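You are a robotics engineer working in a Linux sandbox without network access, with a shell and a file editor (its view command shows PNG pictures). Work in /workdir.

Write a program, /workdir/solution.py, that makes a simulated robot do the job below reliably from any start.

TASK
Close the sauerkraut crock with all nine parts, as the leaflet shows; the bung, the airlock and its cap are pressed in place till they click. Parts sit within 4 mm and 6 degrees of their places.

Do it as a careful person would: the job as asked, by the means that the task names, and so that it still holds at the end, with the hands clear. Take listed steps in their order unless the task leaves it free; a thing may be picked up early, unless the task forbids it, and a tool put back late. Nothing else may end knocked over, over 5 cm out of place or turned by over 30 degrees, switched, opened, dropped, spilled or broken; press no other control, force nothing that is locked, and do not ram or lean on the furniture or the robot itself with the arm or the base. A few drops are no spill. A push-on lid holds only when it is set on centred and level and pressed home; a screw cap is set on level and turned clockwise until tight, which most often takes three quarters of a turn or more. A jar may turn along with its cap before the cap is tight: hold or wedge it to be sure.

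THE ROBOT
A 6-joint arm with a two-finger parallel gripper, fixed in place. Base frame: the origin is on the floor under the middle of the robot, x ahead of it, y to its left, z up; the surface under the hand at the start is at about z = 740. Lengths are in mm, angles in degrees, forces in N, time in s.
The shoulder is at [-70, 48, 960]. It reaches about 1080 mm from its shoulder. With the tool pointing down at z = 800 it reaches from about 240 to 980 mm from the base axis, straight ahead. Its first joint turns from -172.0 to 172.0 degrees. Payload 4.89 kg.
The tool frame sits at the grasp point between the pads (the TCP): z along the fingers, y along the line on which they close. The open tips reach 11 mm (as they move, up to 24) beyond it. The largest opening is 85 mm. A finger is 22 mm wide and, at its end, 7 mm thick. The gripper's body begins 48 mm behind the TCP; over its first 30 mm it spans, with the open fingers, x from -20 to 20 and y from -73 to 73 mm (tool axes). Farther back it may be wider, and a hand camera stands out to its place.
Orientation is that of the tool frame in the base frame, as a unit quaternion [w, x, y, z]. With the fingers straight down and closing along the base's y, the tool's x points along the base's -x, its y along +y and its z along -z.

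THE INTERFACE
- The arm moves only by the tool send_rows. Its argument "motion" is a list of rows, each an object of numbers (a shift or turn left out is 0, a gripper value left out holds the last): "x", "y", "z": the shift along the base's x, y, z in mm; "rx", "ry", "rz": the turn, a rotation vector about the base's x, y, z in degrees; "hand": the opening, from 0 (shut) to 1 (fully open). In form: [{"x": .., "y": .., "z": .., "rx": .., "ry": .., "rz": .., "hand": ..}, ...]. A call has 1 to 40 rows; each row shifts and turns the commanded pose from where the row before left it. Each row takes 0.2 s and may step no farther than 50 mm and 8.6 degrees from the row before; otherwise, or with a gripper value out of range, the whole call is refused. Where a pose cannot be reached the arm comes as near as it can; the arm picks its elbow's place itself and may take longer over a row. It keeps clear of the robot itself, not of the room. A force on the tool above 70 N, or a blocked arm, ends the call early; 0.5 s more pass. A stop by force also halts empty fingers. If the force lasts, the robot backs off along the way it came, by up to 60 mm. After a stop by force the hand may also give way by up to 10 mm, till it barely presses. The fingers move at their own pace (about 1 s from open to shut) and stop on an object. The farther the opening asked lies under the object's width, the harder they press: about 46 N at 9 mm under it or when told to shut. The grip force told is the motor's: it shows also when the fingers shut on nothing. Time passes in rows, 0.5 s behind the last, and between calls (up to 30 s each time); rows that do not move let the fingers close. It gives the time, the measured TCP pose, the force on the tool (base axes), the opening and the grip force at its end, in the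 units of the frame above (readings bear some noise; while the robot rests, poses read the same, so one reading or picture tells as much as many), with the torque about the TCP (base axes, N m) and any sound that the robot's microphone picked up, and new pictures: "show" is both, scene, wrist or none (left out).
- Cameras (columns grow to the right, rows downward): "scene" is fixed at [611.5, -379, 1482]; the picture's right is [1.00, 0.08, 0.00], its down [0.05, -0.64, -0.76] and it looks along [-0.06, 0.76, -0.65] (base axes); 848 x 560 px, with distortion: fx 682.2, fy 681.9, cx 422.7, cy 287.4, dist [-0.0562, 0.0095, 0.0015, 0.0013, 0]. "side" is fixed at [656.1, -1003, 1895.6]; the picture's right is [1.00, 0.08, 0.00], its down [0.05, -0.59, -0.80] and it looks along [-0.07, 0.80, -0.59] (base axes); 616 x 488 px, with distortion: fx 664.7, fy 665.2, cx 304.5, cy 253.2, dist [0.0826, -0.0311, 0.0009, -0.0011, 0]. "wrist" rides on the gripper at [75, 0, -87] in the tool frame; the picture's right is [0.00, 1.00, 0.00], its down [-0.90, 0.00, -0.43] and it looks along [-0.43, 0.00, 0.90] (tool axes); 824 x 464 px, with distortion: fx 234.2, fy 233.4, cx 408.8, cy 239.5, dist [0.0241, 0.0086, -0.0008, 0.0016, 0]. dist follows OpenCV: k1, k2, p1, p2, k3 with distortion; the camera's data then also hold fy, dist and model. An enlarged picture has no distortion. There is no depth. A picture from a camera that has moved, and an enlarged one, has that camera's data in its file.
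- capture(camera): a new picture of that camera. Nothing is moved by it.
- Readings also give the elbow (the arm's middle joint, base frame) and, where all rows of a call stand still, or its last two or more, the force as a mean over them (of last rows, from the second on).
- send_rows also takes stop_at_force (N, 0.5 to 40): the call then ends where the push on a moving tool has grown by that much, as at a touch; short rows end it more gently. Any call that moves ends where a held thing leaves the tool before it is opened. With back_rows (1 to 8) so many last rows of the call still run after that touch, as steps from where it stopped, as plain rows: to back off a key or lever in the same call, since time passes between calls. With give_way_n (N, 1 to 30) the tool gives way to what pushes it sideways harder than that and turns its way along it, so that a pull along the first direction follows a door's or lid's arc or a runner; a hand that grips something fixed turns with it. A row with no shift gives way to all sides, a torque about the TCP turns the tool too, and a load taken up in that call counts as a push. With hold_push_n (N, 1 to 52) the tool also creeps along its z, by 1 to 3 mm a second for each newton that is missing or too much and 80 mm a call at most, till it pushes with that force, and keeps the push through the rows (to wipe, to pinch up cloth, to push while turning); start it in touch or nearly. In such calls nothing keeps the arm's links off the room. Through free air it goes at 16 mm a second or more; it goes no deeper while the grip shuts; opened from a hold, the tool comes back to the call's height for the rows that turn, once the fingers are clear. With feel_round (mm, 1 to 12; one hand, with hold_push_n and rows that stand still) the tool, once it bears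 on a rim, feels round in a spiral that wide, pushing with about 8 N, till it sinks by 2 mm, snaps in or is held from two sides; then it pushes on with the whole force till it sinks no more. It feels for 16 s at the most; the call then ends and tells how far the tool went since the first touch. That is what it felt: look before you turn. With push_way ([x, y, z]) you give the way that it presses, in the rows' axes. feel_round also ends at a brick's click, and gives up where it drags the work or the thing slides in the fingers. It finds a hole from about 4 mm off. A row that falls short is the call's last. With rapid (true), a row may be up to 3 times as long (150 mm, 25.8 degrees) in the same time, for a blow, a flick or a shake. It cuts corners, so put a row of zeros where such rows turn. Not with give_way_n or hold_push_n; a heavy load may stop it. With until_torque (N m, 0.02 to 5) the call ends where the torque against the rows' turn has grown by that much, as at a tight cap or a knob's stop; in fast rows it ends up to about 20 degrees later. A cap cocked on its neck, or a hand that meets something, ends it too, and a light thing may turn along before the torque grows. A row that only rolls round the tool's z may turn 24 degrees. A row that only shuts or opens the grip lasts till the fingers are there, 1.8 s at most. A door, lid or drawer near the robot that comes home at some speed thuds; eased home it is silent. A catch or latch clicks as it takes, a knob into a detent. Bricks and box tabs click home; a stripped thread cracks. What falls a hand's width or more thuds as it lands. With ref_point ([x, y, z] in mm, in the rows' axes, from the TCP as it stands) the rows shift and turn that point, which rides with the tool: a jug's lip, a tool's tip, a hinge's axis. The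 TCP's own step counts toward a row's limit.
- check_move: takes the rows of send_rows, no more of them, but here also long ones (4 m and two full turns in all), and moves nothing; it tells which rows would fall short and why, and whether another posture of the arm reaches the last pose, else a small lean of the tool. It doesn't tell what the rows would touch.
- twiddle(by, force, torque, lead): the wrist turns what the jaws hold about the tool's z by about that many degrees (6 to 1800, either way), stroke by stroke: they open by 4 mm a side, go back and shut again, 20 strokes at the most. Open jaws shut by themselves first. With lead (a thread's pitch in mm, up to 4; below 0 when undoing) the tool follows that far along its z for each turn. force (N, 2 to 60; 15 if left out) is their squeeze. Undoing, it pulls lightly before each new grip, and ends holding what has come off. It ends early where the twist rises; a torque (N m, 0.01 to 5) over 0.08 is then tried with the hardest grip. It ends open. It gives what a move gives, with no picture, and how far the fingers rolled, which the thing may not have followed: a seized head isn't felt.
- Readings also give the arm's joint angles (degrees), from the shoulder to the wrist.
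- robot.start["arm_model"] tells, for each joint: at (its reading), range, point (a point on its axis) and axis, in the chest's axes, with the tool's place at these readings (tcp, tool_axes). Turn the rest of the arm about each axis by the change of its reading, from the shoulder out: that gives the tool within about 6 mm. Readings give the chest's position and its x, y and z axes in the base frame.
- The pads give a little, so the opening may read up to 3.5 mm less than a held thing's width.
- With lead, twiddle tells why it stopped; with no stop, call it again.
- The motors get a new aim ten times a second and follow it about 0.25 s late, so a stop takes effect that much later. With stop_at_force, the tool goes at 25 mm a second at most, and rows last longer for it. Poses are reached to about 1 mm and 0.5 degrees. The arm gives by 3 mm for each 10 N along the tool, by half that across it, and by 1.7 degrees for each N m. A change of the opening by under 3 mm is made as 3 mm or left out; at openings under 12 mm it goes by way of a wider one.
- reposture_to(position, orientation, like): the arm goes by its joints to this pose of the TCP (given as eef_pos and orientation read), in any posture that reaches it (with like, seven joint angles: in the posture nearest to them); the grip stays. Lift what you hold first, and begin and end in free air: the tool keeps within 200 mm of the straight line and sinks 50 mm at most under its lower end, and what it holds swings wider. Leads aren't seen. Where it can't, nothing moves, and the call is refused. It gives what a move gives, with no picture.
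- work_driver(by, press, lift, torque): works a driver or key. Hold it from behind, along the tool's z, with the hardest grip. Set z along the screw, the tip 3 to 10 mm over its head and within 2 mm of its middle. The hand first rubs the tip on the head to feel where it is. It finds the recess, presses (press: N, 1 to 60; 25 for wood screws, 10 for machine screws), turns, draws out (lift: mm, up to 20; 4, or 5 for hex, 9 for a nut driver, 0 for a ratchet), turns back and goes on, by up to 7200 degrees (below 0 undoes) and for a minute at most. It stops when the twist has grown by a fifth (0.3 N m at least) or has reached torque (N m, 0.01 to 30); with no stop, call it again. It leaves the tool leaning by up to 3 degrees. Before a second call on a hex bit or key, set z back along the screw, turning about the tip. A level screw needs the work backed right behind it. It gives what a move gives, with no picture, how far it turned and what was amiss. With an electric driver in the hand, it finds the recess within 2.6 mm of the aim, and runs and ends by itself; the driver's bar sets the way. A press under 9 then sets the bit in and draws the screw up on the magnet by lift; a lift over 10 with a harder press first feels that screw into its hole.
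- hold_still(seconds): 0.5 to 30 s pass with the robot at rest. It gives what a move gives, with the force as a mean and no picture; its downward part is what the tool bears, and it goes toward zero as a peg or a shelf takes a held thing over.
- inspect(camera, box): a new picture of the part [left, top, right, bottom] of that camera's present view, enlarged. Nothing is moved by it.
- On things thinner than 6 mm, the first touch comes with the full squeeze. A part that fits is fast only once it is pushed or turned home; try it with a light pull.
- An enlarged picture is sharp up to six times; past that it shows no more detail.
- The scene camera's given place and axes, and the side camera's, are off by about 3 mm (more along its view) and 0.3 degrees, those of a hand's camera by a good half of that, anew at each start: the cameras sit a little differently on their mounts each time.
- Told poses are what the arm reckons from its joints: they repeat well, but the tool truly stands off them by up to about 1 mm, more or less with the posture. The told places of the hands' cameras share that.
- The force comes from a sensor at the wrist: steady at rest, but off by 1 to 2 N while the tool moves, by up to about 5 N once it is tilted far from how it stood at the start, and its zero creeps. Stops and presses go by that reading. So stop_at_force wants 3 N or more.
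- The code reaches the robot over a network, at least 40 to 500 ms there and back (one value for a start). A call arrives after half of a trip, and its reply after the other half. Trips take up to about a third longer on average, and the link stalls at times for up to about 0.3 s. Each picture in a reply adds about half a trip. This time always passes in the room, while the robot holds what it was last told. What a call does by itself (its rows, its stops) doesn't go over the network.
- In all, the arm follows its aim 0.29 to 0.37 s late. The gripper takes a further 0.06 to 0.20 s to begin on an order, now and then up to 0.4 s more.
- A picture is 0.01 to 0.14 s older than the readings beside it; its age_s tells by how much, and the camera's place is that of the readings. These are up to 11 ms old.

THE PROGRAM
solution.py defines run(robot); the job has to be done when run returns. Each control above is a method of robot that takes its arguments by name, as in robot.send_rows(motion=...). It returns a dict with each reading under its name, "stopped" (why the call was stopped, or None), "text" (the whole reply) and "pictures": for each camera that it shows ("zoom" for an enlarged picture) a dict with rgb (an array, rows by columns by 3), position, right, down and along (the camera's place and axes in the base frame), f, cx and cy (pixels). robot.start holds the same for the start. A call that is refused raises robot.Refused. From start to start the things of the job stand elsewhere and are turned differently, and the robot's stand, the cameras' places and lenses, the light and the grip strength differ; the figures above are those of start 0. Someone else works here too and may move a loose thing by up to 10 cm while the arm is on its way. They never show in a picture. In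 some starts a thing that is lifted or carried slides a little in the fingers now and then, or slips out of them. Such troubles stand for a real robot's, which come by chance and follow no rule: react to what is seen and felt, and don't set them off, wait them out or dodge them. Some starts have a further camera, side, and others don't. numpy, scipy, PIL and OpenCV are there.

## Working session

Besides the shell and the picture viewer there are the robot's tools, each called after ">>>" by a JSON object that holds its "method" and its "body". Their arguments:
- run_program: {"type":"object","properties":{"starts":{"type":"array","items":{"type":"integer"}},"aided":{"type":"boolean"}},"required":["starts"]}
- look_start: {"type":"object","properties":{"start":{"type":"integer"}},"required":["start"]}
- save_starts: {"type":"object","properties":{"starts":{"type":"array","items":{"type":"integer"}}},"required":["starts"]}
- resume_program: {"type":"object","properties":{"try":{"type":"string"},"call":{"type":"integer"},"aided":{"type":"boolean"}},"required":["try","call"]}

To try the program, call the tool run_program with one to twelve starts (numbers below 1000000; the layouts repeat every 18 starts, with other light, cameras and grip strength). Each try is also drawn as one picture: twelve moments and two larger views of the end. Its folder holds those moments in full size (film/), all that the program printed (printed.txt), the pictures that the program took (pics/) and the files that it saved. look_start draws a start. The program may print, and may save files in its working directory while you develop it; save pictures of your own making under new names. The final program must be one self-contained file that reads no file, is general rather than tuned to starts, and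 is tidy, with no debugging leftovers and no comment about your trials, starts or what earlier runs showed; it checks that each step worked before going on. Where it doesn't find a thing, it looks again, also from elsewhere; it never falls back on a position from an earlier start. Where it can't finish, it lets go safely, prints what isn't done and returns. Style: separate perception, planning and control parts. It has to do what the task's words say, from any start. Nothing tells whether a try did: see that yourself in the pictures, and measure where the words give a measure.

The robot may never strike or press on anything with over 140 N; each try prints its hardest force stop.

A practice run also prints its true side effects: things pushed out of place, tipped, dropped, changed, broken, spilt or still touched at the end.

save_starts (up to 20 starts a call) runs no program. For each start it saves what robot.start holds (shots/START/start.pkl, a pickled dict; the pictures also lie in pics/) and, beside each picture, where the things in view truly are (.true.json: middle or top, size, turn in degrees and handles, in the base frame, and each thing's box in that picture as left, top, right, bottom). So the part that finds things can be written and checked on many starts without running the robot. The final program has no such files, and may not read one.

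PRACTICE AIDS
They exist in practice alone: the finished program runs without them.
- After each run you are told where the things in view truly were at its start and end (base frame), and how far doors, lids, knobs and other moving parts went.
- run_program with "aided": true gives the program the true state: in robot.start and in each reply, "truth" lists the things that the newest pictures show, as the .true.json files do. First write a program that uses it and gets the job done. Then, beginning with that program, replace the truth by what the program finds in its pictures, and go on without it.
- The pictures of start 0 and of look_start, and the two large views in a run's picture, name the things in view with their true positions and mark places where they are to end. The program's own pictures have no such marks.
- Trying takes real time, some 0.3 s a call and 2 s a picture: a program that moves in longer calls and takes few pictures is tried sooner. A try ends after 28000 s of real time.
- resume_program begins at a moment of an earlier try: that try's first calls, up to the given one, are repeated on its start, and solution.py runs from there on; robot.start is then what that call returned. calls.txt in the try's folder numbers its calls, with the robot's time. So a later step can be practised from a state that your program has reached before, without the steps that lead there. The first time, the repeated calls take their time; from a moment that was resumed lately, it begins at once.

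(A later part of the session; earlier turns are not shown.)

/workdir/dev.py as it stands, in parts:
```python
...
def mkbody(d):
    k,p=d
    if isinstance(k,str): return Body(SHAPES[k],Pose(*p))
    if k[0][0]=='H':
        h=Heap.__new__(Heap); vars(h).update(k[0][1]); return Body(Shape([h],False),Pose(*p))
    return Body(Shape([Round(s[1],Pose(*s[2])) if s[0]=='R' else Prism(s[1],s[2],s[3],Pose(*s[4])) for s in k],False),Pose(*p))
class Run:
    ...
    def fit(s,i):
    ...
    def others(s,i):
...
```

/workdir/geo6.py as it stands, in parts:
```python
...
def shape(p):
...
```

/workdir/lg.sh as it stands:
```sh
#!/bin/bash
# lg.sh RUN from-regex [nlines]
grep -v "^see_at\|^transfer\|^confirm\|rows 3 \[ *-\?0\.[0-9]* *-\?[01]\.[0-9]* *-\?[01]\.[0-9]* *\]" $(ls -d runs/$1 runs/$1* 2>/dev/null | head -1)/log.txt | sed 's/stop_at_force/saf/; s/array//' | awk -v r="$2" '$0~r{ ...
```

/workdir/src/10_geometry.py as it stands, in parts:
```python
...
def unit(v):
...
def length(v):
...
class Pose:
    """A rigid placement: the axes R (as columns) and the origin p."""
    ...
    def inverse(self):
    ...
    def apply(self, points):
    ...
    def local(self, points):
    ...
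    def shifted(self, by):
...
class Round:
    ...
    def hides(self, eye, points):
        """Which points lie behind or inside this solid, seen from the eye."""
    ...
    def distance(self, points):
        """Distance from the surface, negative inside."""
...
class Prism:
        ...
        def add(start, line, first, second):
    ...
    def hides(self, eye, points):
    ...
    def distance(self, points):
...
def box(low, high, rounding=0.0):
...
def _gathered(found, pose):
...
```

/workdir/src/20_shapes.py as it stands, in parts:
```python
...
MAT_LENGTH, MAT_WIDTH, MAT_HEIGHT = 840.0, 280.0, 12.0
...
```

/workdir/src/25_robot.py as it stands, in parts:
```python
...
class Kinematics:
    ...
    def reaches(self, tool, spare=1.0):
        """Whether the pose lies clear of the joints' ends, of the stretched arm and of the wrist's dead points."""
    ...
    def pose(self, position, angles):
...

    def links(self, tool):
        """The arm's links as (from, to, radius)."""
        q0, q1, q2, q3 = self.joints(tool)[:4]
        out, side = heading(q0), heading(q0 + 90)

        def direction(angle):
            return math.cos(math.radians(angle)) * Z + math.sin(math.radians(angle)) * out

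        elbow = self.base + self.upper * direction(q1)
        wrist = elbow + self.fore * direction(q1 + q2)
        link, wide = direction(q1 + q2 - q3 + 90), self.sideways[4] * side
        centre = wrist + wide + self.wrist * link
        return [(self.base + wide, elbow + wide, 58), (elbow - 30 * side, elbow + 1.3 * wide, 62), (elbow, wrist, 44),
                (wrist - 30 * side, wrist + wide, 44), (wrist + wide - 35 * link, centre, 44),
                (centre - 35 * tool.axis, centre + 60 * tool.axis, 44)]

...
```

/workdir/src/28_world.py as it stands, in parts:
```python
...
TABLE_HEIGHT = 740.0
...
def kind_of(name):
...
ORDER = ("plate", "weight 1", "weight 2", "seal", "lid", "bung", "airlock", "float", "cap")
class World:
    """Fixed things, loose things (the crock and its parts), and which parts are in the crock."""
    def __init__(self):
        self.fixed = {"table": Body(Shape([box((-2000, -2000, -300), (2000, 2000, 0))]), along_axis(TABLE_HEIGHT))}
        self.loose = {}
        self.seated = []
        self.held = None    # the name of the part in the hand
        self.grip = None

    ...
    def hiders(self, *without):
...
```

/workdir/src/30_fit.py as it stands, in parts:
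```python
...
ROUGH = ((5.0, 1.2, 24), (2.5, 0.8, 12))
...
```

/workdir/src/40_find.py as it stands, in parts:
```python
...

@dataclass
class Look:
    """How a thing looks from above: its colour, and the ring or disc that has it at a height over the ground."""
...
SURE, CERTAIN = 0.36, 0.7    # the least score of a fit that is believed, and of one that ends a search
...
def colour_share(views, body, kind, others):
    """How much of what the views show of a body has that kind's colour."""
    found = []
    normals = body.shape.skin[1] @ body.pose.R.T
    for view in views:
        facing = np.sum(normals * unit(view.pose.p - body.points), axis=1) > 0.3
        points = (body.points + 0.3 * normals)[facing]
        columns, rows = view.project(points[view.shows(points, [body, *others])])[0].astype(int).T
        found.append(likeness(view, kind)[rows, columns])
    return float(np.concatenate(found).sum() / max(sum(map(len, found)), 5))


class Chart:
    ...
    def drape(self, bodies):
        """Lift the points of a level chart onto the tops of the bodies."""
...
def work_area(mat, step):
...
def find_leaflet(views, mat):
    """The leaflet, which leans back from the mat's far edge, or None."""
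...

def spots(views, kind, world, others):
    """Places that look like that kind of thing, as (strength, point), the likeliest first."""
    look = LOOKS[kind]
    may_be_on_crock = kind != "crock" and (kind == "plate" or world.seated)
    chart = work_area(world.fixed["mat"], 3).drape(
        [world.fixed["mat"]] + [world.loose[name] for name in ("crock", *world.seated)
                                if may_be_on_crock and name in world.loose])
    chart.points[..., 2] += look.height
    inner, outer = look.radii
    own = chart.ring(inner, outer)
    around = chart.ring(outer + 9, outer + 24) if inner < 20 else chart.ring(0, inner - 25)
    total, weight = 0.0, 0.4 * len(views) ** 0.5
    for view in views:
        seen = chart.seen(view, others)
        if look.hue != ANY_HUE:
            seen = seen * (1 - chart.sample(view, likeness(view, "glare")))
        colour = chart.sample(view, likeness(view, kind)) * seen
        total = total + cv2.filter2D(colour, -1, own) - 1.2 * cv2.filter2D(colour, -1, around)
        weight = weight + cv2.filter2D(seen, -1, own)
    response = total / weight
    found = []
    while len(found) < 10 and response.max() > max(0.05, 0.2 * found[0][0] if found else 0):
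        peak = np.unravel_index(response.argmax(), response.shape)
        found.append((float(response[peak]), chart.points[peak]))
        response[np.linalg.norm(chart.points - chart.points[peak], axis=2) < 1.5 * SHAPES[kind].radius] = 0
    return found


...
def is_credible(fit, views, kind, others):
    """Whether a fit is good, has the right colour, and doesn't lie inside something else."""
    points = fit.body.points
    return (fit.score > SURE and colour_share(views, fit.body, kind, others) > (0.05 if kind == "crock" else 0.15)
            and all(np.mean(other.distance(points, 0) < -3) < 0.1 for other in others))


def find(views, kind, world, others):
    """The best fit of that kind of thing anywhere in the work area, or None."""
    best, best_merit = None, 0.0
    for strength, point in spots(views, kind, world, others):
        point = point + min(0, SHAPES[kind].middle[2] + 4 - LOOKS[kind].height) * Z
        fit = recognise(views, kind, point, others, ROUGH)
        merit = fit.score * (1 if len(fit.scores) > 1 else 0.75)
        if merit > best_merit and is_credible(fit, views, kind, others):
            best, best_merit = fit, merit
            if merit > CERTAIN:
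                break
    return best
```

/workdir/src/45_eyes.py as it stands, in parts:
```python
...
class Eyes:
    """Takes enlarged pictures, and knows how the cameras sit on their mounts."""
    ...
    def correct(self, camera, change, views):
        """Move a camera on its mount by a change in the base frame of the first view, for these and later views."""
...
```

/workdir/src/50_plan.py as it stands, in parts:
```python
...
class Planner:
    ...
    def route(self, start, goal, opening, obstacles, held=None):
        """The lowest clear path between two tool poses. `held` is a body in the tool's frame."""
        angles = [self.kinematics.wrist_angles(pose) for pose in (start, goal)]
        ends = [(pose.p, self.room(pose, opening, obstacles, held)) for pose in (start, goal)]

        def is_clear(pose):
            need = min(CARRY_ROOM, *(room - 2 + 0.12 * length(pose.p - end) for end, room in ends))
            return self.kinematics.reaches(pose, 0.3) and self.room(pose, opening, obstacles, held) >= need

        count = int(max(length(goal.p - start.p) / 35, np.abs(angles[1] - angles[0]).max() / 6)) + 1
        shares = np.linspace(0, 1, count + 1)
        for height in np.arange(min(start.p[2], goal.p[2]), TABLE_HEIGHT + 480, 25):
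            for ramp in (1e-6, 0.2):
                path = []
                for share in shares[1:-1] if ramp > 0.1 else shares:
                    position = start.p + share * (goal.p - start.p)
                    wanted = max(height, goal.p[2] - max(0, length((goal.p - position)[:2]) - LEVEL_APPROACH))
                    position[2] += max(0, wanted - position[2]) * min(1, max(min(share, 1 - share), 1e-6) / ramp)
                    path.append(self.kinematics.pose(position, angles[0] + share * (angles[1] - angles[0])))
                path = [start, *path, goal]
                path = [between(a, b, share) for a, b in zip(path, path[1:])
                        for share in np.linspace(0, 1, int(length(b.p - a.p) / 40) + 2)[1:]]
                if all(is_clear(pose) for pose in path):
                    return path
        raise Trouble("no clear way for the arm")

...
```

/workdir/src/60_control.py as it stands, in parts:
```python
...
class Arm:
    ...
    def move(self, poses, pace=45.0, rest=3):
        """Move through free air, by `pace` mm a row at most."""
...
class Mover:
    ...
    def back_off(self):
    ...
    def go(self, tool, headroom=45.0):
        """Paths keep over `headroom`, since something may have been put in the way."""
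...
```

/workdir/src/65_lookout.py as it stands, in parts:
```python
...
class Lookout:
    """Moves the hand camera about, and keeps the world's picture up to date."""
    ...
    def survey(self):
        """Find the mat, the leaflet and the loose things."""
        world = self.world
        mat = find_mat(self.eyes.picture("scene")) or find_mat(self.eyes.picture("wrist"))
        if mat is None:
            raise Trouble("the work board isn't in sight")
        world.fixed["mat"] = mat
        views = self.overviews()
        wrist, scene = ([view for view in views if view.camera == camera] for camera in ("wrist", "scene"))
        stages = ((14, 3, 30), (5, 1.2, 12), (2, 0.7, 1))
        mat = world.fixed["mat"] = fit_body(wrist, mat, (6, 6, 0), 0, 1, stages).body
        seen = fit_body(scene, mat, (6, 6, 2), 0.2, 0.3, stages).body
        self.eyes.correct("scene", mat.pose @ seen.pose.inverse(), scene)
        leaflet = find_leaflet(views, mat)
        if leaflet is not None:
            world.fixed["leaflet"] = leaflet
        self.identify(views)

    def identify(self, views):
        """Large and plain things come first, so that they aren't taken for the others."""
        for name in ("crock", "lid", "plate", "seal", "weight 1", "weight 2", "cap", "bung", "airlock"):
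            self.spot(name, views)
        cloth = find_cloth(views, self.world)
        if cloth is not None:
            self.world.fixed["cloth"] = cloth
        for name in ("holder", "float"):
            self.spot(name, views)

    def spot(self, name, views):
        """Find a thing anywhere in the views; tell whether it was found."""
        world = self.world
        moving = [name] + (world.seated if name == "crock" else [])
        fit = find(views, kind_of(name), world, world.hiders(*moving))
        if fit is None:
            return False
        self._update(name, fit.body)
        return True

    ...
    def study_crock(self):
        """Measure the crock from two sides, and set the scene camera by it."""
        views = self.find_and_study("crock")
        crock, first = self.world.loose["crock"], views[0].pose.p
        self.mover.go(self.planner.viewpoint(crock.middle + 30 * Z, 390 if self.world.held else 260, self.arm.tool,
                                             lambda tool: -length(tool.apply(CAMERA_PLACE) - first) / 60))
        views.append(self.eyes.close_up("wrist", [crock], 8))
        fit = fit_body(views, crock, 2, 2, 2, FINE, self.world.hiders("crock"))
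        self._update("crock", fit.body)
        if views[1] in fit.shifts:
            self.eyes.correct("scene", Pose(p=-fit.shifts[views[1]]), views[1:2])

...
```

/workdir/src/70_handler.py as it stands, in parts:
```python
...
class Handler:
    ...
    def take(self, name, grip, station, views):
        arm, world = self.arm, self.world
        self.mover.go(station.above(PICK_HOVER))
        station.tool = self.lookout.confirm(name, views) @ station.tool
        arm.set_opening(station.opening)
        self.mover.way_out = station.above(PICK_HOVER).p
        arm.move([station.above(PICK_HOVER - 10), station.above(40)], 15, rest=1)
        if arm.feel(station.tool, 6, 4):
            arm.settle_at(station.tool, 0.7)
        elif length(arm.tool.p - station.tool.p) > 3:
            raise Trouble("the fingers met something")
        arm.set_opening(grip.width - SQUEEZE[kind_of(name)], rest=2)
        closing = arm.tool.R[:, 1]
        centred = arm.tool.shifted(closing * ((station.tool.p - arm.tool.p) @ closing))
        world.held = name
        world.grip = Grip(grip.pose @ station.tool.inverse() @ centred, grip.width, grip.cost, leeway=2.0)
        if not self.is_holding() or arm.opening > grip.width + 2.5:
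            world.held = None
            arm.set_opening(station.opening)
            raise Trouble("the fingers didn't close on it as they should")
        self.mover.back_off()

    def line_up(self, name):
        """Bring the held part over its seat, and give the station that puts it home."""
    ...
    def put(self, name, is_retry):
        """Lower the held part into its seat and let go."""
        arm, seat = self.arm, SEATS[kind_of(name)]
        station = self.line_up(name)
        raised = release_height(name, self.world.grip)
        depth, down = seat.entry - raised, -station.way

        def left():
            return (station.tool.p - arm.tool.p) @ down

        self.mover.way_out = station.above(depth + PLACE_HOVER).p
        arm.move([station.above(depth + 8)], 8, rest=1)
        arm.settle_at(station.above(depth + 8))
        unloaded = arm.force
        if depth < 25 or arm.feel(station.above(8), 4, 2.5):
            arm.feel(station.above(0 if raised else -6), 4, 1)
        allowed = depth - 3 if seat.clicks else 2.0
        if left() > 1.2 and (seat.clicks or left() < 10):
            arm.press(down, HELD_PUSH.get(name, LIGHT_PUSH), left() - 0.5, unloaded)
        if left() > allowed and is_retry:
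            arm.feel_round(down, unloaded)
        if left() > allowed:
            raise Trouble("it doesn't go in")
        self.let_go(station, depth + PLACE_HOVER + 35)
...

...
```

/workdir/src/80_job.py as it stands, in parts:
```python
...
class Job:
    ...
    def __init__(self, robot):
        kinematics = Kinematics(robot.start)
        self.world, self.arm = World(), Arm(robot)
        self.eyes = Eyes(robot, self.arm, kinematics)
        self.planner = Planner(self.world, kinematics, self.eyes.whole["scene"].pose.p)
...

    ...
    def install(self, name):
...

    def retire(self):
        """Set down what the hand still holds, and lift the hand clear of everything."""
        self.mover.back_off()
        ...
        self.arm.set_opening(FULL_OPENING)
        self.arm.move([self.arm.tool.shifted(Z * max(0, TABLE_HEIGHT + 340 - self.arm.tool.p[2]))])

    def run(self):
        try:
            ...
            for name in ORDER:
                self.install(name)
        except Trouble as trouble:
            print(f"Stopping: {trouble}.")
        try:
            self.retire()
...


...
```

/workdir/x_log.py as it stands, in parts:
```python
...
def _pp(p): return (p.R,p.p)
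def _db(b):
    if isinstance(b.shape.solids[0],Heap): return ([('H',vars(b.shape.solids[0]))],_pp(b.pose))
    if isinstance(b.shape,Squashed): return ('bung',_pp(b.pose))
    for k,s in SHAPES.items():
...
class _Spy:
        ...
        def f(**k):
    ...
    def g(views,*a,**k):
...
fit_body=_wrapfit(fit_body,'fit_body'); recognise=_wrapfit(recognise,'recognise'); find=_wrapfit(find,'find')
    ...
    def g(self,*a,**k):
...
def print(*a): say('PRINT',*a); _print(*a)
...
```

```bash
cd /workdir; cat > t9.py <<'E'
from dev import *
for a in sys.argv[1:]:
    name,*ids=a.split(':'); r=Run(name)
    for i in (map(int,ids) if ids else [i for i,f in enumerate(r.fits) if f['fn']=='recognise']):
        V,a,k,b=r.fit(i); o=r.others(i); kind=r.fits[i]['out'][0]
        print(name[4:],i,kind,'%.2f'%r.fits[i]['score'],'col',[round(colour_share([v],b,kind,o),2) for v in V][:3],'ovl',max([round(float(np.mean(x.distance(b.points,0)<-3)),2) for x in o]+[0]),end=' | ')
    print()
E
python3 t9.py 014_start2:17 014_start3:24:31:32:33:35 014_start0:33:34 014_start4 014_start1; ./lg.sh 014_start5 "^take plate" 24 | cut -c1-160
```

```text
start2 17 plate 0.77 col [0.05, 0.0] ovl 0.0 | 
start3 24 weight 0.65 col [0.34, 0.7] ovl 0.04 | start3 31 weight 0.38 col [0.0, 0.0] ovl 0.0 | start3 32 weight 0.55 col [0.73, 0.0] ovl 0.01 | start3 33 weight 0.37 col [0.71, 0.81] ovl 0.03 | start3 35 weight 0.64 col [0.66, 1.0] ovl 0.34 | 
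start0 33 weight 0.74 col [0.0, 0.65] ovl 0.35 | start0 34 weight 0.63 col [0.91, 0.97] ovl 0.04 | 
start4 15 crock 0.70 col [0.26, 0.22] ovl 0.0 | start4 17 plate 0.78 col [0.07, 0.54] ovl 0.0 | start4 24 weight 0.77 col [0.78, 0.62] ovl 0.04 | start4 31 weight 0.35 col [0.0, 0.0] ovl 0.0 | start4 33 weight 0.68 col [0.99, 0.72] ovl 0.0 | start4 40 seal 0.61 col [0.17, 0.32] ovl 0.0 | start4 47 lid 0.70 col [0.59, 0.67] ovl 0.0 | start4 54 bung 0.74 col [0.35, 0.32] ovl 0.0 | start4 61 airlock 0.14 col [0.19, 0.08] ovl 0.0 | start4 63 airlock 0.68 col [0.49, 0.73] ovl 0.0 | start4 73 float 0.72 col [0.01, 0.2] ovl 0.0 | start4 75 float 0.76 col [0.17, 0.58] ovl 0.0 | start4 82 cap 0.73 col [0.66, 0.69] ovl 0.0 | 
start1 15 crock 0.57 col [0.19, 0.19] ovl 0.0 | start1 17 plate 0.71 col [0.49, 0.36] ovl 0.0 | start1 24 weight 0.63 col [1.0, 0.66] ovl 0.0 | start1 33 weight 0.30 col [0.69, 0.47] ovl 0.0 | start1 35 weight 0.71 col [0.93, 0.68] ovl 0.0 | start1 42 seal 0.51 col [0.14, 0.19] ovl 0.0 | start1 49 lid 0.62 col [0.35, 0.54] ovl 0.0 | start1 56 bung 0.65 col [0.82, 0.59] ovl 0.0 | start1 63 airlock 0.58 col [0.9, 0.69] ovl 0.0 | start1 73 float 0.23 col [0.52, 0.47] ovl 0.0 | start1 74 float 0.24 col [0.47, 0.41] ovl 0.0 | start1 75 float 0.24 col [0.46, 0.41] ovl 0.0 | start1 76 float 0.24 col [0.46, 0.41] ovl 0.0 | start1 77 float 0.24 col [0.49, 0.41] ovl 0.0 | start1 78 float 0.24 col [0.48, 0.41] ovl 0.0 | start1 79 float 0.26 col [0.57, 0.47] ovl 0.0 | start1 80 float 0.23 col [0.47, 0.42] ovl 0.0 | 
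take plate [call 26, cpu 45]
   #27 t68.6 rows 7 [ 23.7  -4.  -30.2]   -> [479.6 734.  848.7] F [ 0.3  0.6 -0.3] w 85.30 0.00  
  fit17 fit_body plate v [17, 18, 19] 0.57 [0.68, 0.28, 0.73] mid [479.1 734.2 770.3] tilt 0.2 yaw -0.0 moved [0.2 0.2 0. ] 0.2deg
   #29 t71.0 rows 2 [0. 0. 0.] hand 34.0  -> [479.6 734.  848.8] F [ 0.2  0.6 -0.2] w 34.50 0.00  
   #30 t72.4 rows 3 [ -0.7   0.5 -19.7]   -> [478.7 734.9 829.4] F [0.5 0.2 0.7] w 34.50 0.00  
   #31 t75.5 rows 11 [  0.4  -0.6 -40.3]  {'saf': 6} -> [478.3 733.4 788.5] F [0.9 0.5 0.3] w 34.50 0.10  
   #34 t80.5 rows 3 [-0.2  0.2 18. ]   -> [478.6 734.3 806.9] F [ 0.8 -0.3 -1. ] w 15.90 37.50  
   #35 t82.3 rows 5 [ 0.3  0.3 42.2]   -> [478.9 735.1 848.7] F [ 0.3 -0.  -1.1] w 15.90 37.70  
put plate [call 35, cpu 45]
line_up plate [call 35, cpu 45]
   #36 t86.4 rows 15 [  52.6 -261.6   69.2]   -> [531.9 473.6 918.5] F [ 0.9 -0.3 -1.6] w 15.90 37.50  
  fit18 fit_body crock v [20, 21] 0.44 [0.7, 0.18] mid [530.8 473.1 803.6] tilt 0.5 yaw 152.0 moved [-0.1  0.  -0.2] 0.2deg
  fit19 fit_body plate v [20, 21] 0.38 [0.62, 0.13] mid [531.5 474.1 900.5] tilt 0.5 yaw 165.6 moved [0.2 0.4 0.1] 0.3deg
  fit20 fit_body plate v [20, 21] 0.44 [0.21, 0.68] mid [534.8 468.8 898.8] tilt 0.6 yaw 165.6 moved [ 3.5 -4.8 -1.6] 0.7deg
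   #39 t89.0 rows 4 [-4.2  5.4  0.8]   -> [528.2 479.2 919.1] F [ 0.5 -0.  -1.3] w 15.90 37.80  
  fit21 fit_body crock v [22, 23] 0.43 [0.69, 0.17] mid [530.6 472.8 803.7] tilt 0.5 yaw 152.0 moved [-0.3 -0.3  0.1] 0.1deg
  fit22 fit_body plate v [22, 23] 0.42 [0.13, 0.71] mid [530.8 473.8 899.4] tilt 0.4 yaw 165.6 moved [-0.3 -0.3 -0. ] 0.0deg
  fit23 fit_body plate v [22, 23] 0.42 [0.13, 0.71] mid [530.7 473.7 899.5] tilt 0.5 yaw 165.6 moved [-0.4 -0.5  0.1] 0.1deg
   #42 t91.7 rows 4 [ -0.2  -0.2 -17.7]   -> [527.9 478.2 901.4] F [ 0.7  0.4 -0.2] w 15.90 38.20  
   #45 t96.7 rows 20 [ -0.1  -0.7 -48.7]  {'saf': 4} -> [528.3 479.5 889. ] F [ 0.1  0.5 -0.1] w 15.90 38.00 TOUCH 
TROUBLE in put it doesn't go in
PRINT plate: it doesn't go in
recover it doesn't go in [call 45, cpu 46]
   #46 t98.1 rows 3 [-0.2 -0.2 18. ]   -> [528.  478.4 906.9] F [ 0.2  0.2 -0.7] w 15.90 37.90  
```

```bash
cd /workdir; grep "fit.* mat\|fit.* crock\|fit.* other" runs/014_start5/log.txt | head -7 | cut -c1-170;  grep "fit.* mat\|fit.* crock\|fit.* other" runs/014_start3/log.txt | head -9 | cut -c1-170; ./lg.sh 014_start3 "fit35" 200 | grep "fit\|=>\|TROUB" | head -12 | cut -c1-150;  ./lg.sh 014_start1 "^line_up weight 1" 8 | cut -c1-160
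```

```text
  fit0 fit_body mat v [0] 0.74 [0.74] mid [576.9 539.6 746. ] tilt 0.0 yaw -45.0 moved [3.1 2.2 0. ] 1.0deg
  fit1 fit_body other v [1] 0.55 [0.55] mid [ 737.2  231.5 1124.5] tilt 179.7 yaw -135.2 moved [ 0.4 -1.5  0.5] 0.0deg
  fit2 fit_body mat v 8 0.74 [0.9, 0.52, 0.72, 0.57, 0.68] mid [580.  536.9 746. ] tilt 0.0 yaw -45.0 moved [ 3.1 -2.7  0. ] 0.0deg
  fit3 fit_body mat v [4, 7, 10, 13] 0.70 [0.75, 0.74, 0.73, 0.56] mid [581.4 538.8 739.1] tilt 0.3 yaw -45.2 moved [ 1.4  1.9 -6.9] 0.3deg
  fit4 find crock v 12 0.81 [0.72, 0.78, 0.82, 0.74, 0.84] mid [531.4 472.2 804.4] tilt 0.5 yaw 151.9 
  fit14 recognise crock v [14, 15] 0.41 [0.63, 0.19] mid [531.3 473.  803.6] tilt 0.5 yaw 153.3 
  fit15 fit_body crock v [14, 15, 16] 0.43 [0.62, 0.19, 0.49] mid [530.9 473.1 803.8] tilt 0.3 yaw 152.1 moved [-0.4  0.1  0.2] 1.3deg
  fit0 fit_body mat v [0] 0.76 [0.76] mid [617.  580.6 746. ] tilt 0.0 yaw -45.4 moved [-2.8 -1.2  0. ] 0.6deg
  fit1 fit_body other v [1] 0.53 [0.53] mid [ 775.5  270.7 1128.1] tilt 179.8 yaw -135.1 moved [ 0.6 -1.5  4. ] 0.0deg
  fit2 fit_body mat v 8 0.74 [0.83, 0.63, 0.84, 0.66, 0.76] mid [615.2 574.  746. ] tilt 0.0 yaw -45.0 moved [-1.8 -6.6  0. ] 0.3deg
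  fit3 fit_body mat v [4, 7, 10, 13] 0.73 [0.69, 0.54, 0.76, 0.81] mid [616.6 578.9 748.2] tilt 0.2 yaw -45.1 moved [1.4 4.9 2.2] 0.2deg
  fit4 find crock v 12 0.71 [0.46, 0.68, 0.77, 0.81, 0.81] mid [596.7 551.1 804.5] tilt 0.2 yaw 86.9 
  fit15 recognise crock v [14, 15] 0.48 [0.55, 0.41] mid [595.9 550.6 804.4] tilt 0.9 yaw 87.3 
  fit16 fit_body crock v [14, 15, 16] 0.44 [0.52, 0.43, 0.36] mid [596.5 551.1 804.2] tilt 0.3 yaw 87.1 moved [ 0.6  0.5 -0.2] 1.0deg
  fit19 fit_body crock v [20, 21] 0.51 [0.54, 0.48] mid [598.  550.1 804. ] tilt 0.4 yaw 87.0 moved [ 1.6 -1.  -0.2] 0.6deg
  fit21 fit_body crock v [22, 23] 0.54 [0.59, 0.5] mid [597.6 550.4 804.3] tilt 0.3 yaw 87.2 moved [-0.4  0.3  0.3] 0.6deg
  fit35 recognise weight v [38, 39] 0.64 [0.63, 0.65] mid [632.3 545.7 833.7] tilt 0.3 yaw -93.0 
TROUBLE in study it isn't where it was
  fit36 find weight v 12 0.51 [0.66, 0.57, 0.35, 0.61, 0.43] mid [629.3 553.7 854.6] tilt 16.5 yaw -92.4 
  fit37 recognise weight v [54, 55] 0.37 [0.56, 0.17] mid [629.8 553.4 854.4] tilt 12.5 yaw -93.1 
  fit38 fit_body weight v [54, 55, 56] 0.39 [0.54, 0.2, 0.42] mid [629.6 553.3 854.3] tilt 12.4 yaw -93.1 moved [-0.2 -0.1 -0. ] 0.5deg
TROUBLE in take the fingers didn't close on it as they should
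  fit39 recognise weight v [57, 58] 0.50 [0.43, 0.57] mid [634.9 548.  844.4] tilt 9.5 yaw -95.8 
  fit40 fit_body weight v [57, 58, 59] 0.38 [0.39, 0.49, 0.27] mid [633.7 550.2 841.6] tilt 7.3 yaw -94.6 moved [-1.2  2.2 -2.8] 5.7deg
  fit41 fit_body crock v [60, 61] 0.55 [0.6, 0.51] mid [597.8 550.2 804.2] tilt 0.3 yaw 86.6 moved [ 1.8 -0.3  1.2] 0.6deg
  fit42 fit_body weight v [60, 61] 0.41 [0.42, 0.41] mid [562.  551.1 901.1] tilt 1.1 yaw 88.2 moved [0.5 0.5 3.1] 1.6deg
  fit43 fit_body weight v [60, 61] 0.66 [0.6, 0.72] mid [563.4 553.3 886.6] tilt 8.8 yaw 86.9 moved [  1.9   2.7 -11.4] 8.8deg
  fit44 fit_body crock v [62, 63] 0.54 [0.57, 0.51] mid [598.1 550.3 804. ] tilt 0.3 yaw 86.4 moved [ 0.3  0.1 -0.2] 0.2deg
line_up weight 1 [call 60, cpu 43]
   #61 t126.6 rows 12 [169.2  66.5  71. ]   -> [543.1 550.7 928.7] F [-1.   0.1 -1.8] w 12.00 56.40  
  fit26 fit_body crock v [27, 28] 0.59 [0.59, 0.59] mid [524.5 523.9 803.7] tilt 0.3 yaw 136.0 moved [ 0.  -0.3 -0.1] 0.1deg
  fit27 fit_body weight v [27, 28] 0.68 [0.68, 0.68] mid [549.4 549.6 900.7] tilt 1.8 yaw -44.4 moved [ 1.1 -0.   1.9] 1.3deg
   #64 t129.0 rows 4 [ -1.3  -0.5 -20.1]   -> [541.6 550.3 908.6] F [-0.1 -0.4 -2.1] w 12.00 56.90  
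   #65 t133.3 rows 18 [  0.3  -0.2 -43. ]  {'saf': 4} -> [542.1 550.2 865. ] F [-1.1 -0.1 -2.3] w 12.00 57.10  
   #66 t136.0 rows 14 [ -0.1  -0.1 -13.4]  {'saf': 4} -> [542.4 550.4 859.1] F [-0.2 -0.9  0.1] w 12.00 56.60 TOUCH 
   #69 t140.1 rows 3 [-0.  -0.1  2.4]   -> [542.  550.4 859.3] F [-0.4 -0.6  1.1] w 12.00 56.80  
```

```bash
cd /workdir; python3 - <<'E'
def sub(f,a,b):
    s=open(f).read(); assert a in s,(f,a); open(f,'w').write(s.replace(a,b))
sub('src/40_find.py','''    """Whether a fit is good, has the right colour, and doesn't lie inside something else."""
    points = fit.body.points
    return (fit.score > SURE and colour_share(views, fit.body, kind, others) > (0.05 if kind == "crock" else 0.15)
            and all(np.mean(other.distance(points, 0) < -3) < 0.1 for other in others))
''','''    """Whether a fit is good, or fair and of the right colour, and doesn't lie where something else does."""
    points, normals = fit.body.shape.skin
    inner = fit.body.pose.apply(points - 3 * normals)
    if fit.score < SURE or any(np.mean(other.distance(inner, 0) < -1) > 0.15 for other in others):
        return False
    return fit.score > 0.56 or colour_share(views, fit.body, kind, others) > (0.05 if kind == "crock" else 0.15)
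''')
sub('src/40_find.py','''    may_be_on_crock = kind != "crock" and (kind == "plate" or world.seated)
    chart = work_area(world.fixed["mat"], 3).drape(
        [world.fixed["mat"]] + [world.loose[name] for name in ("crock", *world.seated)
                                if may_be_on_crock and name in world.loose])
''','''    chart = work_area(world.fixed["mat"], 3).drape(grounds)
''')
sub('src/40_find.py','def spots(views, kind, world, others):','def spots(views, kind, world, others, grounds):')
sub('src/40_find.py','''def find(views, kind, world, others):
    """The best fit of that kind of thing anywhere in the work area, or None."""
    best, best_merit = None, 0.0
    for strength, point in spots(views, kind, world, others):''','''def find(views, kind, world, others, grounds):
    """The best fit of that kind of thing on the table or on one of the `grounds`, or None."""
    best, best_merit = None, 0.0
    for point in spots(views, kind, world, others, grounds):''')
sub('src/40_find.py','''        merit = fit.score * (1 if len(fit.scores) > 1 else 0.75)
''','''        lowest = fit.body.points[:, 2].min()
        hovering = max(TABLE_HEIGHT - 4 - lowest, lowest - max(point[2], TABLE_HEIGHT + MAT_HEIGHT + 5), 0)
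        merit = fit.score * (1 if len(fit.scores) > 1 else 0.7) - hovering / 40
''')
sub('src/40_find.py','''"""Places that look like that kind of thing, as (strength, point), the likeliest first."""''','''"""Places that look like that kind of thing, the likeliest first."""''')
sub('src/40_find.py','''    found = []
    while len(found) < 10 and response.max() > max(0.05, 0.2 * found[0][0] if found else 0):
        peak = np.unravel_index(response.argmax(), response.shape)
        found.append((float(response[peak]), chart.points[peak]))
''','''    found, least = [], max(0.04, 0.2 * response.max())
    while len(found) < 10 and response.max() > least:
        peak = np.unravel_index(response.argmax(), response.shape)
        found.append(chart.points[peak])
''')
sub('src/65_lookout.py','''        moving = [name] + (world.seated if name == "crock" else [])
        fit = find(views, kind_of(name), world, world.hiders(*moving))
''','''        moving = [name] + (world.seated if name == "crock" else [])
        grounds = [world.loose[other] for other in ("crock", *world.seated) if name in world.handled]
        fit = find(views, kind_of(name), world, world.hiders(*moving), [world.fixed["mat"]] + grounds)
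''')
sub('src/28_world.py','''        self.seated = []
''','''        self.seated = []
        self.handled = set()    # the parts that have been lifted, and so may have fallen anywhere
''')
sub('src/70_handler.py','''        self.mover.back_off()

    def line_up''','''        world.handled.add(name)
        self.mover.back_off()

    def line_up''')
sub('src/70_handler.py','else 2.0\n','else min(6, seat.entry / 2)\n')
# group calibration
sub('src/10_geometry.py','''@dataclass
class Body:''','''class Group(Shape):
    """Several bodies as one shape, in the base frame."""

    def __init__(self, bodies):
        points = np.vstack([body.points for body in bodies])
        super().__init__([box(points.min(axis=0), points.max(axis=0))], round_about_z=False)
        self.bodies = bodies

    def edges(self, eye, step):
        found = [_gathered([body.shape.edges(body.pose.local(eye), body.shape.radius / 10)], body.pose)
                 for body in self.bodies]
        points, tangents, outward, weight = (np.concatenate(column) for column in zip(*found))
        seen = ~np.any([body.hides(eye, points + 0.12 * outward) for body in self.bodies], axis=0)
        return points[seen], tangents[seen], outward[seen], weight[seen]


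@dataclass
class Body:''')
sub('src/65_lookout.py','''        wrist, scene = ([view for view in views if view.camera == camera] for camera in ("wrist", "scene"))
        stages = ((14, 3, 30), (5, 1.2, 12), (2, 0.7, 1))
        mat = world.fixed["mat"] = fit_body(wrist, mat, (6, 6, 0), 0, 1, stages).body
        seen = fit_body(scene, mat, (6, 6, 2), 0.2, 0.3, stages).body
        self.eyes.correct("scene", mat.pose @ seen.pose.inverse(), scene)
        leaflet = find_leaflet(views, mat)
        if leaflet is not None:
            world.fixed["leaflet"] = leaflet
        self.identify(views)

    def identify(self, views):
        """Large and plain things come first, so that they aren't taken for the others."""
        for name in ("crock", "lid", "plate", "seal", "weight 1", "weight 2", "cap", "bung", "airlock"):
            self.spot(name, views)
''','''        self.identify(views)

    def identify(self, views):
        """Large and plain things come first: they set the scene camera, and aren't then taken for the others."""
        world = self.world
        wrist, scene = ([view for view in views if view.camera == camera] for camera in ("wrist", "scene"))
        world.fixed["mat"] = fit_body(wrist, world.fixed["mat"], (6, 6, 0), 0, 1, ((14, 3, 30),) + ROUGH).body
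        leaflet = find_leaflet(views, world.fixed["mat"])
        if leaflet is not None:
            world.fixed["leaflet"] = leaflet
        for name in ("crock", "lid", "plate", "seal", "cap", "bung"):
            self.spot(name, wrist)
        if len(world.loose) > 2:
            self.eyes.calibrate_scene(scene, list(world.loose.values()))
        for name in ("crock", "lid", "plate", "seal", "weight 1", "weight 2", "cap", "bung", "airlock"):
            self.spot(name, views)
''')
s=open('src/45_eyes.py').read().rstrip('\n')+'''

    def calibrate_scene(self, views, bodies):
        """Find how the scene camera sits on its mount, from where it sees things that the wrist camera measured."""
        group = Body(Group(bodies), Pose())
        slacks = [view.slack for view in views]
        for view in views:
            view.slack = 0.4
        fit = fit_body(views, group, 6, 0.25, 0.25, ((20, 2, 150),) + ROUGH, axes=views[0].pose.R)
        for view, slack in zip(views, slacks):
            view.slack = slack
        self.correct("scene", fit.body.pose.inverse(), views)
'''
open('src/45_eyes.py','w').write(s)
sub('src/65_lookout.py','''        crock, first = self.world.loose["crock"], views[0].pose.p''','''        crock, first = self.world.loose["crock"], views[0].pose.p''')
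sub('x_log.py','''    if isinstance(b.shape,Squashed)''','''    if isinstance(b.shape,Group): return ([('G',[_db(x) for x in b.shape.bodies])],_pp(b.pose))
    if isinstance(b.shape,Squashed)''')
sub('dev.py','''    if k[0][0]=='H':''','''    if k[0][0]=='G': return Body(Group([mkbody(x) for x in k[0][1]]),Pose(*p))
    if k[0][0]=='H':''')
# route: pull in
sub('src/50_plan.py','''                    path.append(self.kinematics.pose(position, angles[0] + share * (angles[1] - angles[0])))
''','''                    path.append(self.kinematics.pose_within_reach(position, angles[0] + share * (angles[1] - angles[0])))
''')
sub('src/25_robot.py','''    def links(self, tool):''','''    def pose_within_reach(self, position, angles):
        """The same, but drawn in toward the base as far as it takes."""
        inward = unit(np.r_[(self.base - position)[:2], 0])
        poses = (self.pose(position + pull * inward, angles) for pull in range(0, 200, 10))
        return next((pose for pose in poses if self.reaches(pose, 0.7)), self.pose(position, angles))

    def links(self, tool):''')
sub('src/80_job.py','''        self.arm.move([self.arm.tool.shifted(Z * max(0, TABLE_HEIGHT + 340 - self.arm.tool.p[2]))])
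''','''        if "mat" in self.world.fixed:
            self.mover.go(self.parking, 120)
''')
sub('src/80_job.py','''        self.eyes = Eyes(''','''        self.parking = self.arm.tool
        self.eyes = Eyes(''')
sub('src/80_job.py','''                self.install(name)
''','''                self.install(name)
                if name == "weight 2":
                    self.recheck("weight 1")
''')
sub('src/80_job.py','''    def retire(self):''','''    def recheck(self, name):
        """See that a part wasn't pushed off its place by the one after it."""
        self.world.seated.remove(name)
        self.install(name)

    def retire(self):''')
E
cat > t7.py <<'E'
from dev import *
import dev, multiprocessing as mp
def truth(i): return pickle.load(open('truths.pkl','rb'))[i%18]
def setup(r):
    sn=next(s for s in r.L['snaps'] if s['fn']=='study_crock'); V=[]
    for i,l in enumerate(r.L['views']):
        if l['call']<=sn['call'] and l['slack'] in(0.8,1.5):
            v=r.view(i); v.pose=v.told@(Pose(*sn['mounts']['wrist']) if v.camera=='wrist' else Pose()); V.append(v)
    W=World(); W.fixed['mat']=mkbody(r.fits[0]['out'])
    lk=Lookout.__new__(Lookout); lk.world=W; lk.eyes=Eyes.__new__(Eyes); lk.eyes.mounts={}
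    return V,W,lk
def one(d):
    r=Run(d); V,W,lk=setup(r); T=truth(int(d.split('start')[1])); out=[]; t0=time.process_time(); sc={}; f0=dev.find; fb=dev.fit_body; g=[]
    def ff(v,k,*a):
        f=f0(v,k,*a); sc[k]=f.score if f else 0; return f
    def fbb(v,b,*a,**k):
        f=fb(v,b,*a,**k)
        if isinstance(b.shape,Group): g.append(f'G{len(b.shape.bodies)} {f.score:.2f} {np.round(f.body.middle-b.middle,1)}')
        return f
    dev.find=ff; dev.fit_body=fbb; lk.identify(V); dev.find=f0; dev.fit_body=fb; es=[]
    for n in ('crock',)+ORDER:
        ms=[m for m in W.loose if kind_of(m)==kind_of(n)]
        e=min([length(W.loose[m].middle-T[n]['centre']) for m in ms]+[999]); es.append(e)
        if e>6: out.append(f'{n}:{e:.0f}')
    return f"{d[5:]} {time.process_time()-t0:.0f}s {g[0] if g else ''} med {np.median(es):.1f} "+' '.join(f'{k[:2]}{s*100:.0f}' for k,s in sc.items())+' BAD '*bool(out)+' '.join(out)
if __name__=='__main__':
    ds=[d for a in sys.argv[1:] for d in sorted(glob.glob(f'runs/{a}*'))]
    with mp.Pool(2) as p:
        for s in p.imap(one,ds): print(s)
E
export OMP_NUM_THREADS=1; python3 t7.py 014 013 010_start1
```

```text
014_start0 50s G6 0.69 [0.7 1.4 1.3] med 1.9 cr77 li80 pl73 se74 ca74 bu83 we65 ai57 ho77 fl76
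014_start1 41s G6 0.71 [2.7 0.7 6. ] med 1.6 cr74 li71 pl70 se74 ca77 bu77 we45 ai72 ho77 fl53 BAD weight 2:44 float:371
014_start2 30s G6 0.67 [ 4.   6.2 -0.7] med 1.6 cr76 li82 pl76 se83 ca85 bu78 we79 ai76 ho78 fl80
014_start3 47s G6 0.69 [1.2 3.1 6.6] med 2.4 cr71 li78 pl71 se76 ca82 bu79 we39 ai63 ho80 fl78 BAD weight 2:44
014_start4 28s G6 0.67 [-6.5 -1.9 -3.4] med 1.4 cr80 li80 pl76 se83 ca83 bu80 we74 ai74 ho75 fl84
014_start5 38s G6 0.75 [ 1.5 -1.1 -5. ] med 1.7 cr81 li79 pl73 se82 ca84 bu78 we80 ai68 ho0 fl77
013_start0 43s G6 0.69 [0.8 1.3 1.6] med 1.8 cr77 li80 pl73 se74 ca74 bu83 we65 ai56 ho78 fl77
013_start13 45s G6 0.67 [-2.  -0.5 -1.5] med 1.1 cr73 li81 pl73 se81 ca79 bu84 we78 ai68 ho76 fl82
013_start15 24s G6 0.72 [ 2.9 -0.8 -1. ] med 2.8 cr79 li79 pl69 se81 ca78 bu81 we80 ai79 ho0 fl75
013_start2 34s G6 0.66 [ 4.1  5.6 -0.5] med 1.9 cr76 li82 pl76 se83 ca84 bu78 we78 ai75 ho77 fl79
010_start1 40s G6 0.72 [2.3 0.3 6.1] med 1.7 cr74 li70 pl70 se74 ca77 bu77 we44 ai71 ho76 fl70 BAD weight 2:46 float:420
010_start13 46s G5 0.66 [-2.  -0.1 -2.3] med 1.3 cr72 li80 pl75 se82 ca79 bu83 we77 ai69 ho77 fl82
```

```bash
cd /workdir && ls && wc -l src/*.py
```

```text
build.py
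dev.py
explib.py
geo.py
geo2.py
geo3.py
geo4.py
geo5.py
geo6.py
lg.sh
mont.py
pics
runs
shots
show.py
solution.py
src
start0
t1.py
t2.py
t3.py
t4.py
t5.py
t6.py
t7.py
t8.py
t9.py
truths.pkl
v
x_collect.py
x_log.py
x_truth.py
xh.py
   15 src/00_head.py
  394 src/10_geometry.py
   49 src/20_shapes.py
  128 src/25_robot.py
  106 src/28_world.py
  190 src/30_fit.py
  219 src/40_find.py
   62 src/45_eyes.py
  284 src/50_plan.py
  126 src/60_control.py
  176 src/65_lookout.py
  136 src/70_handler.py
  117 src/80_job.py
 2002 total
```

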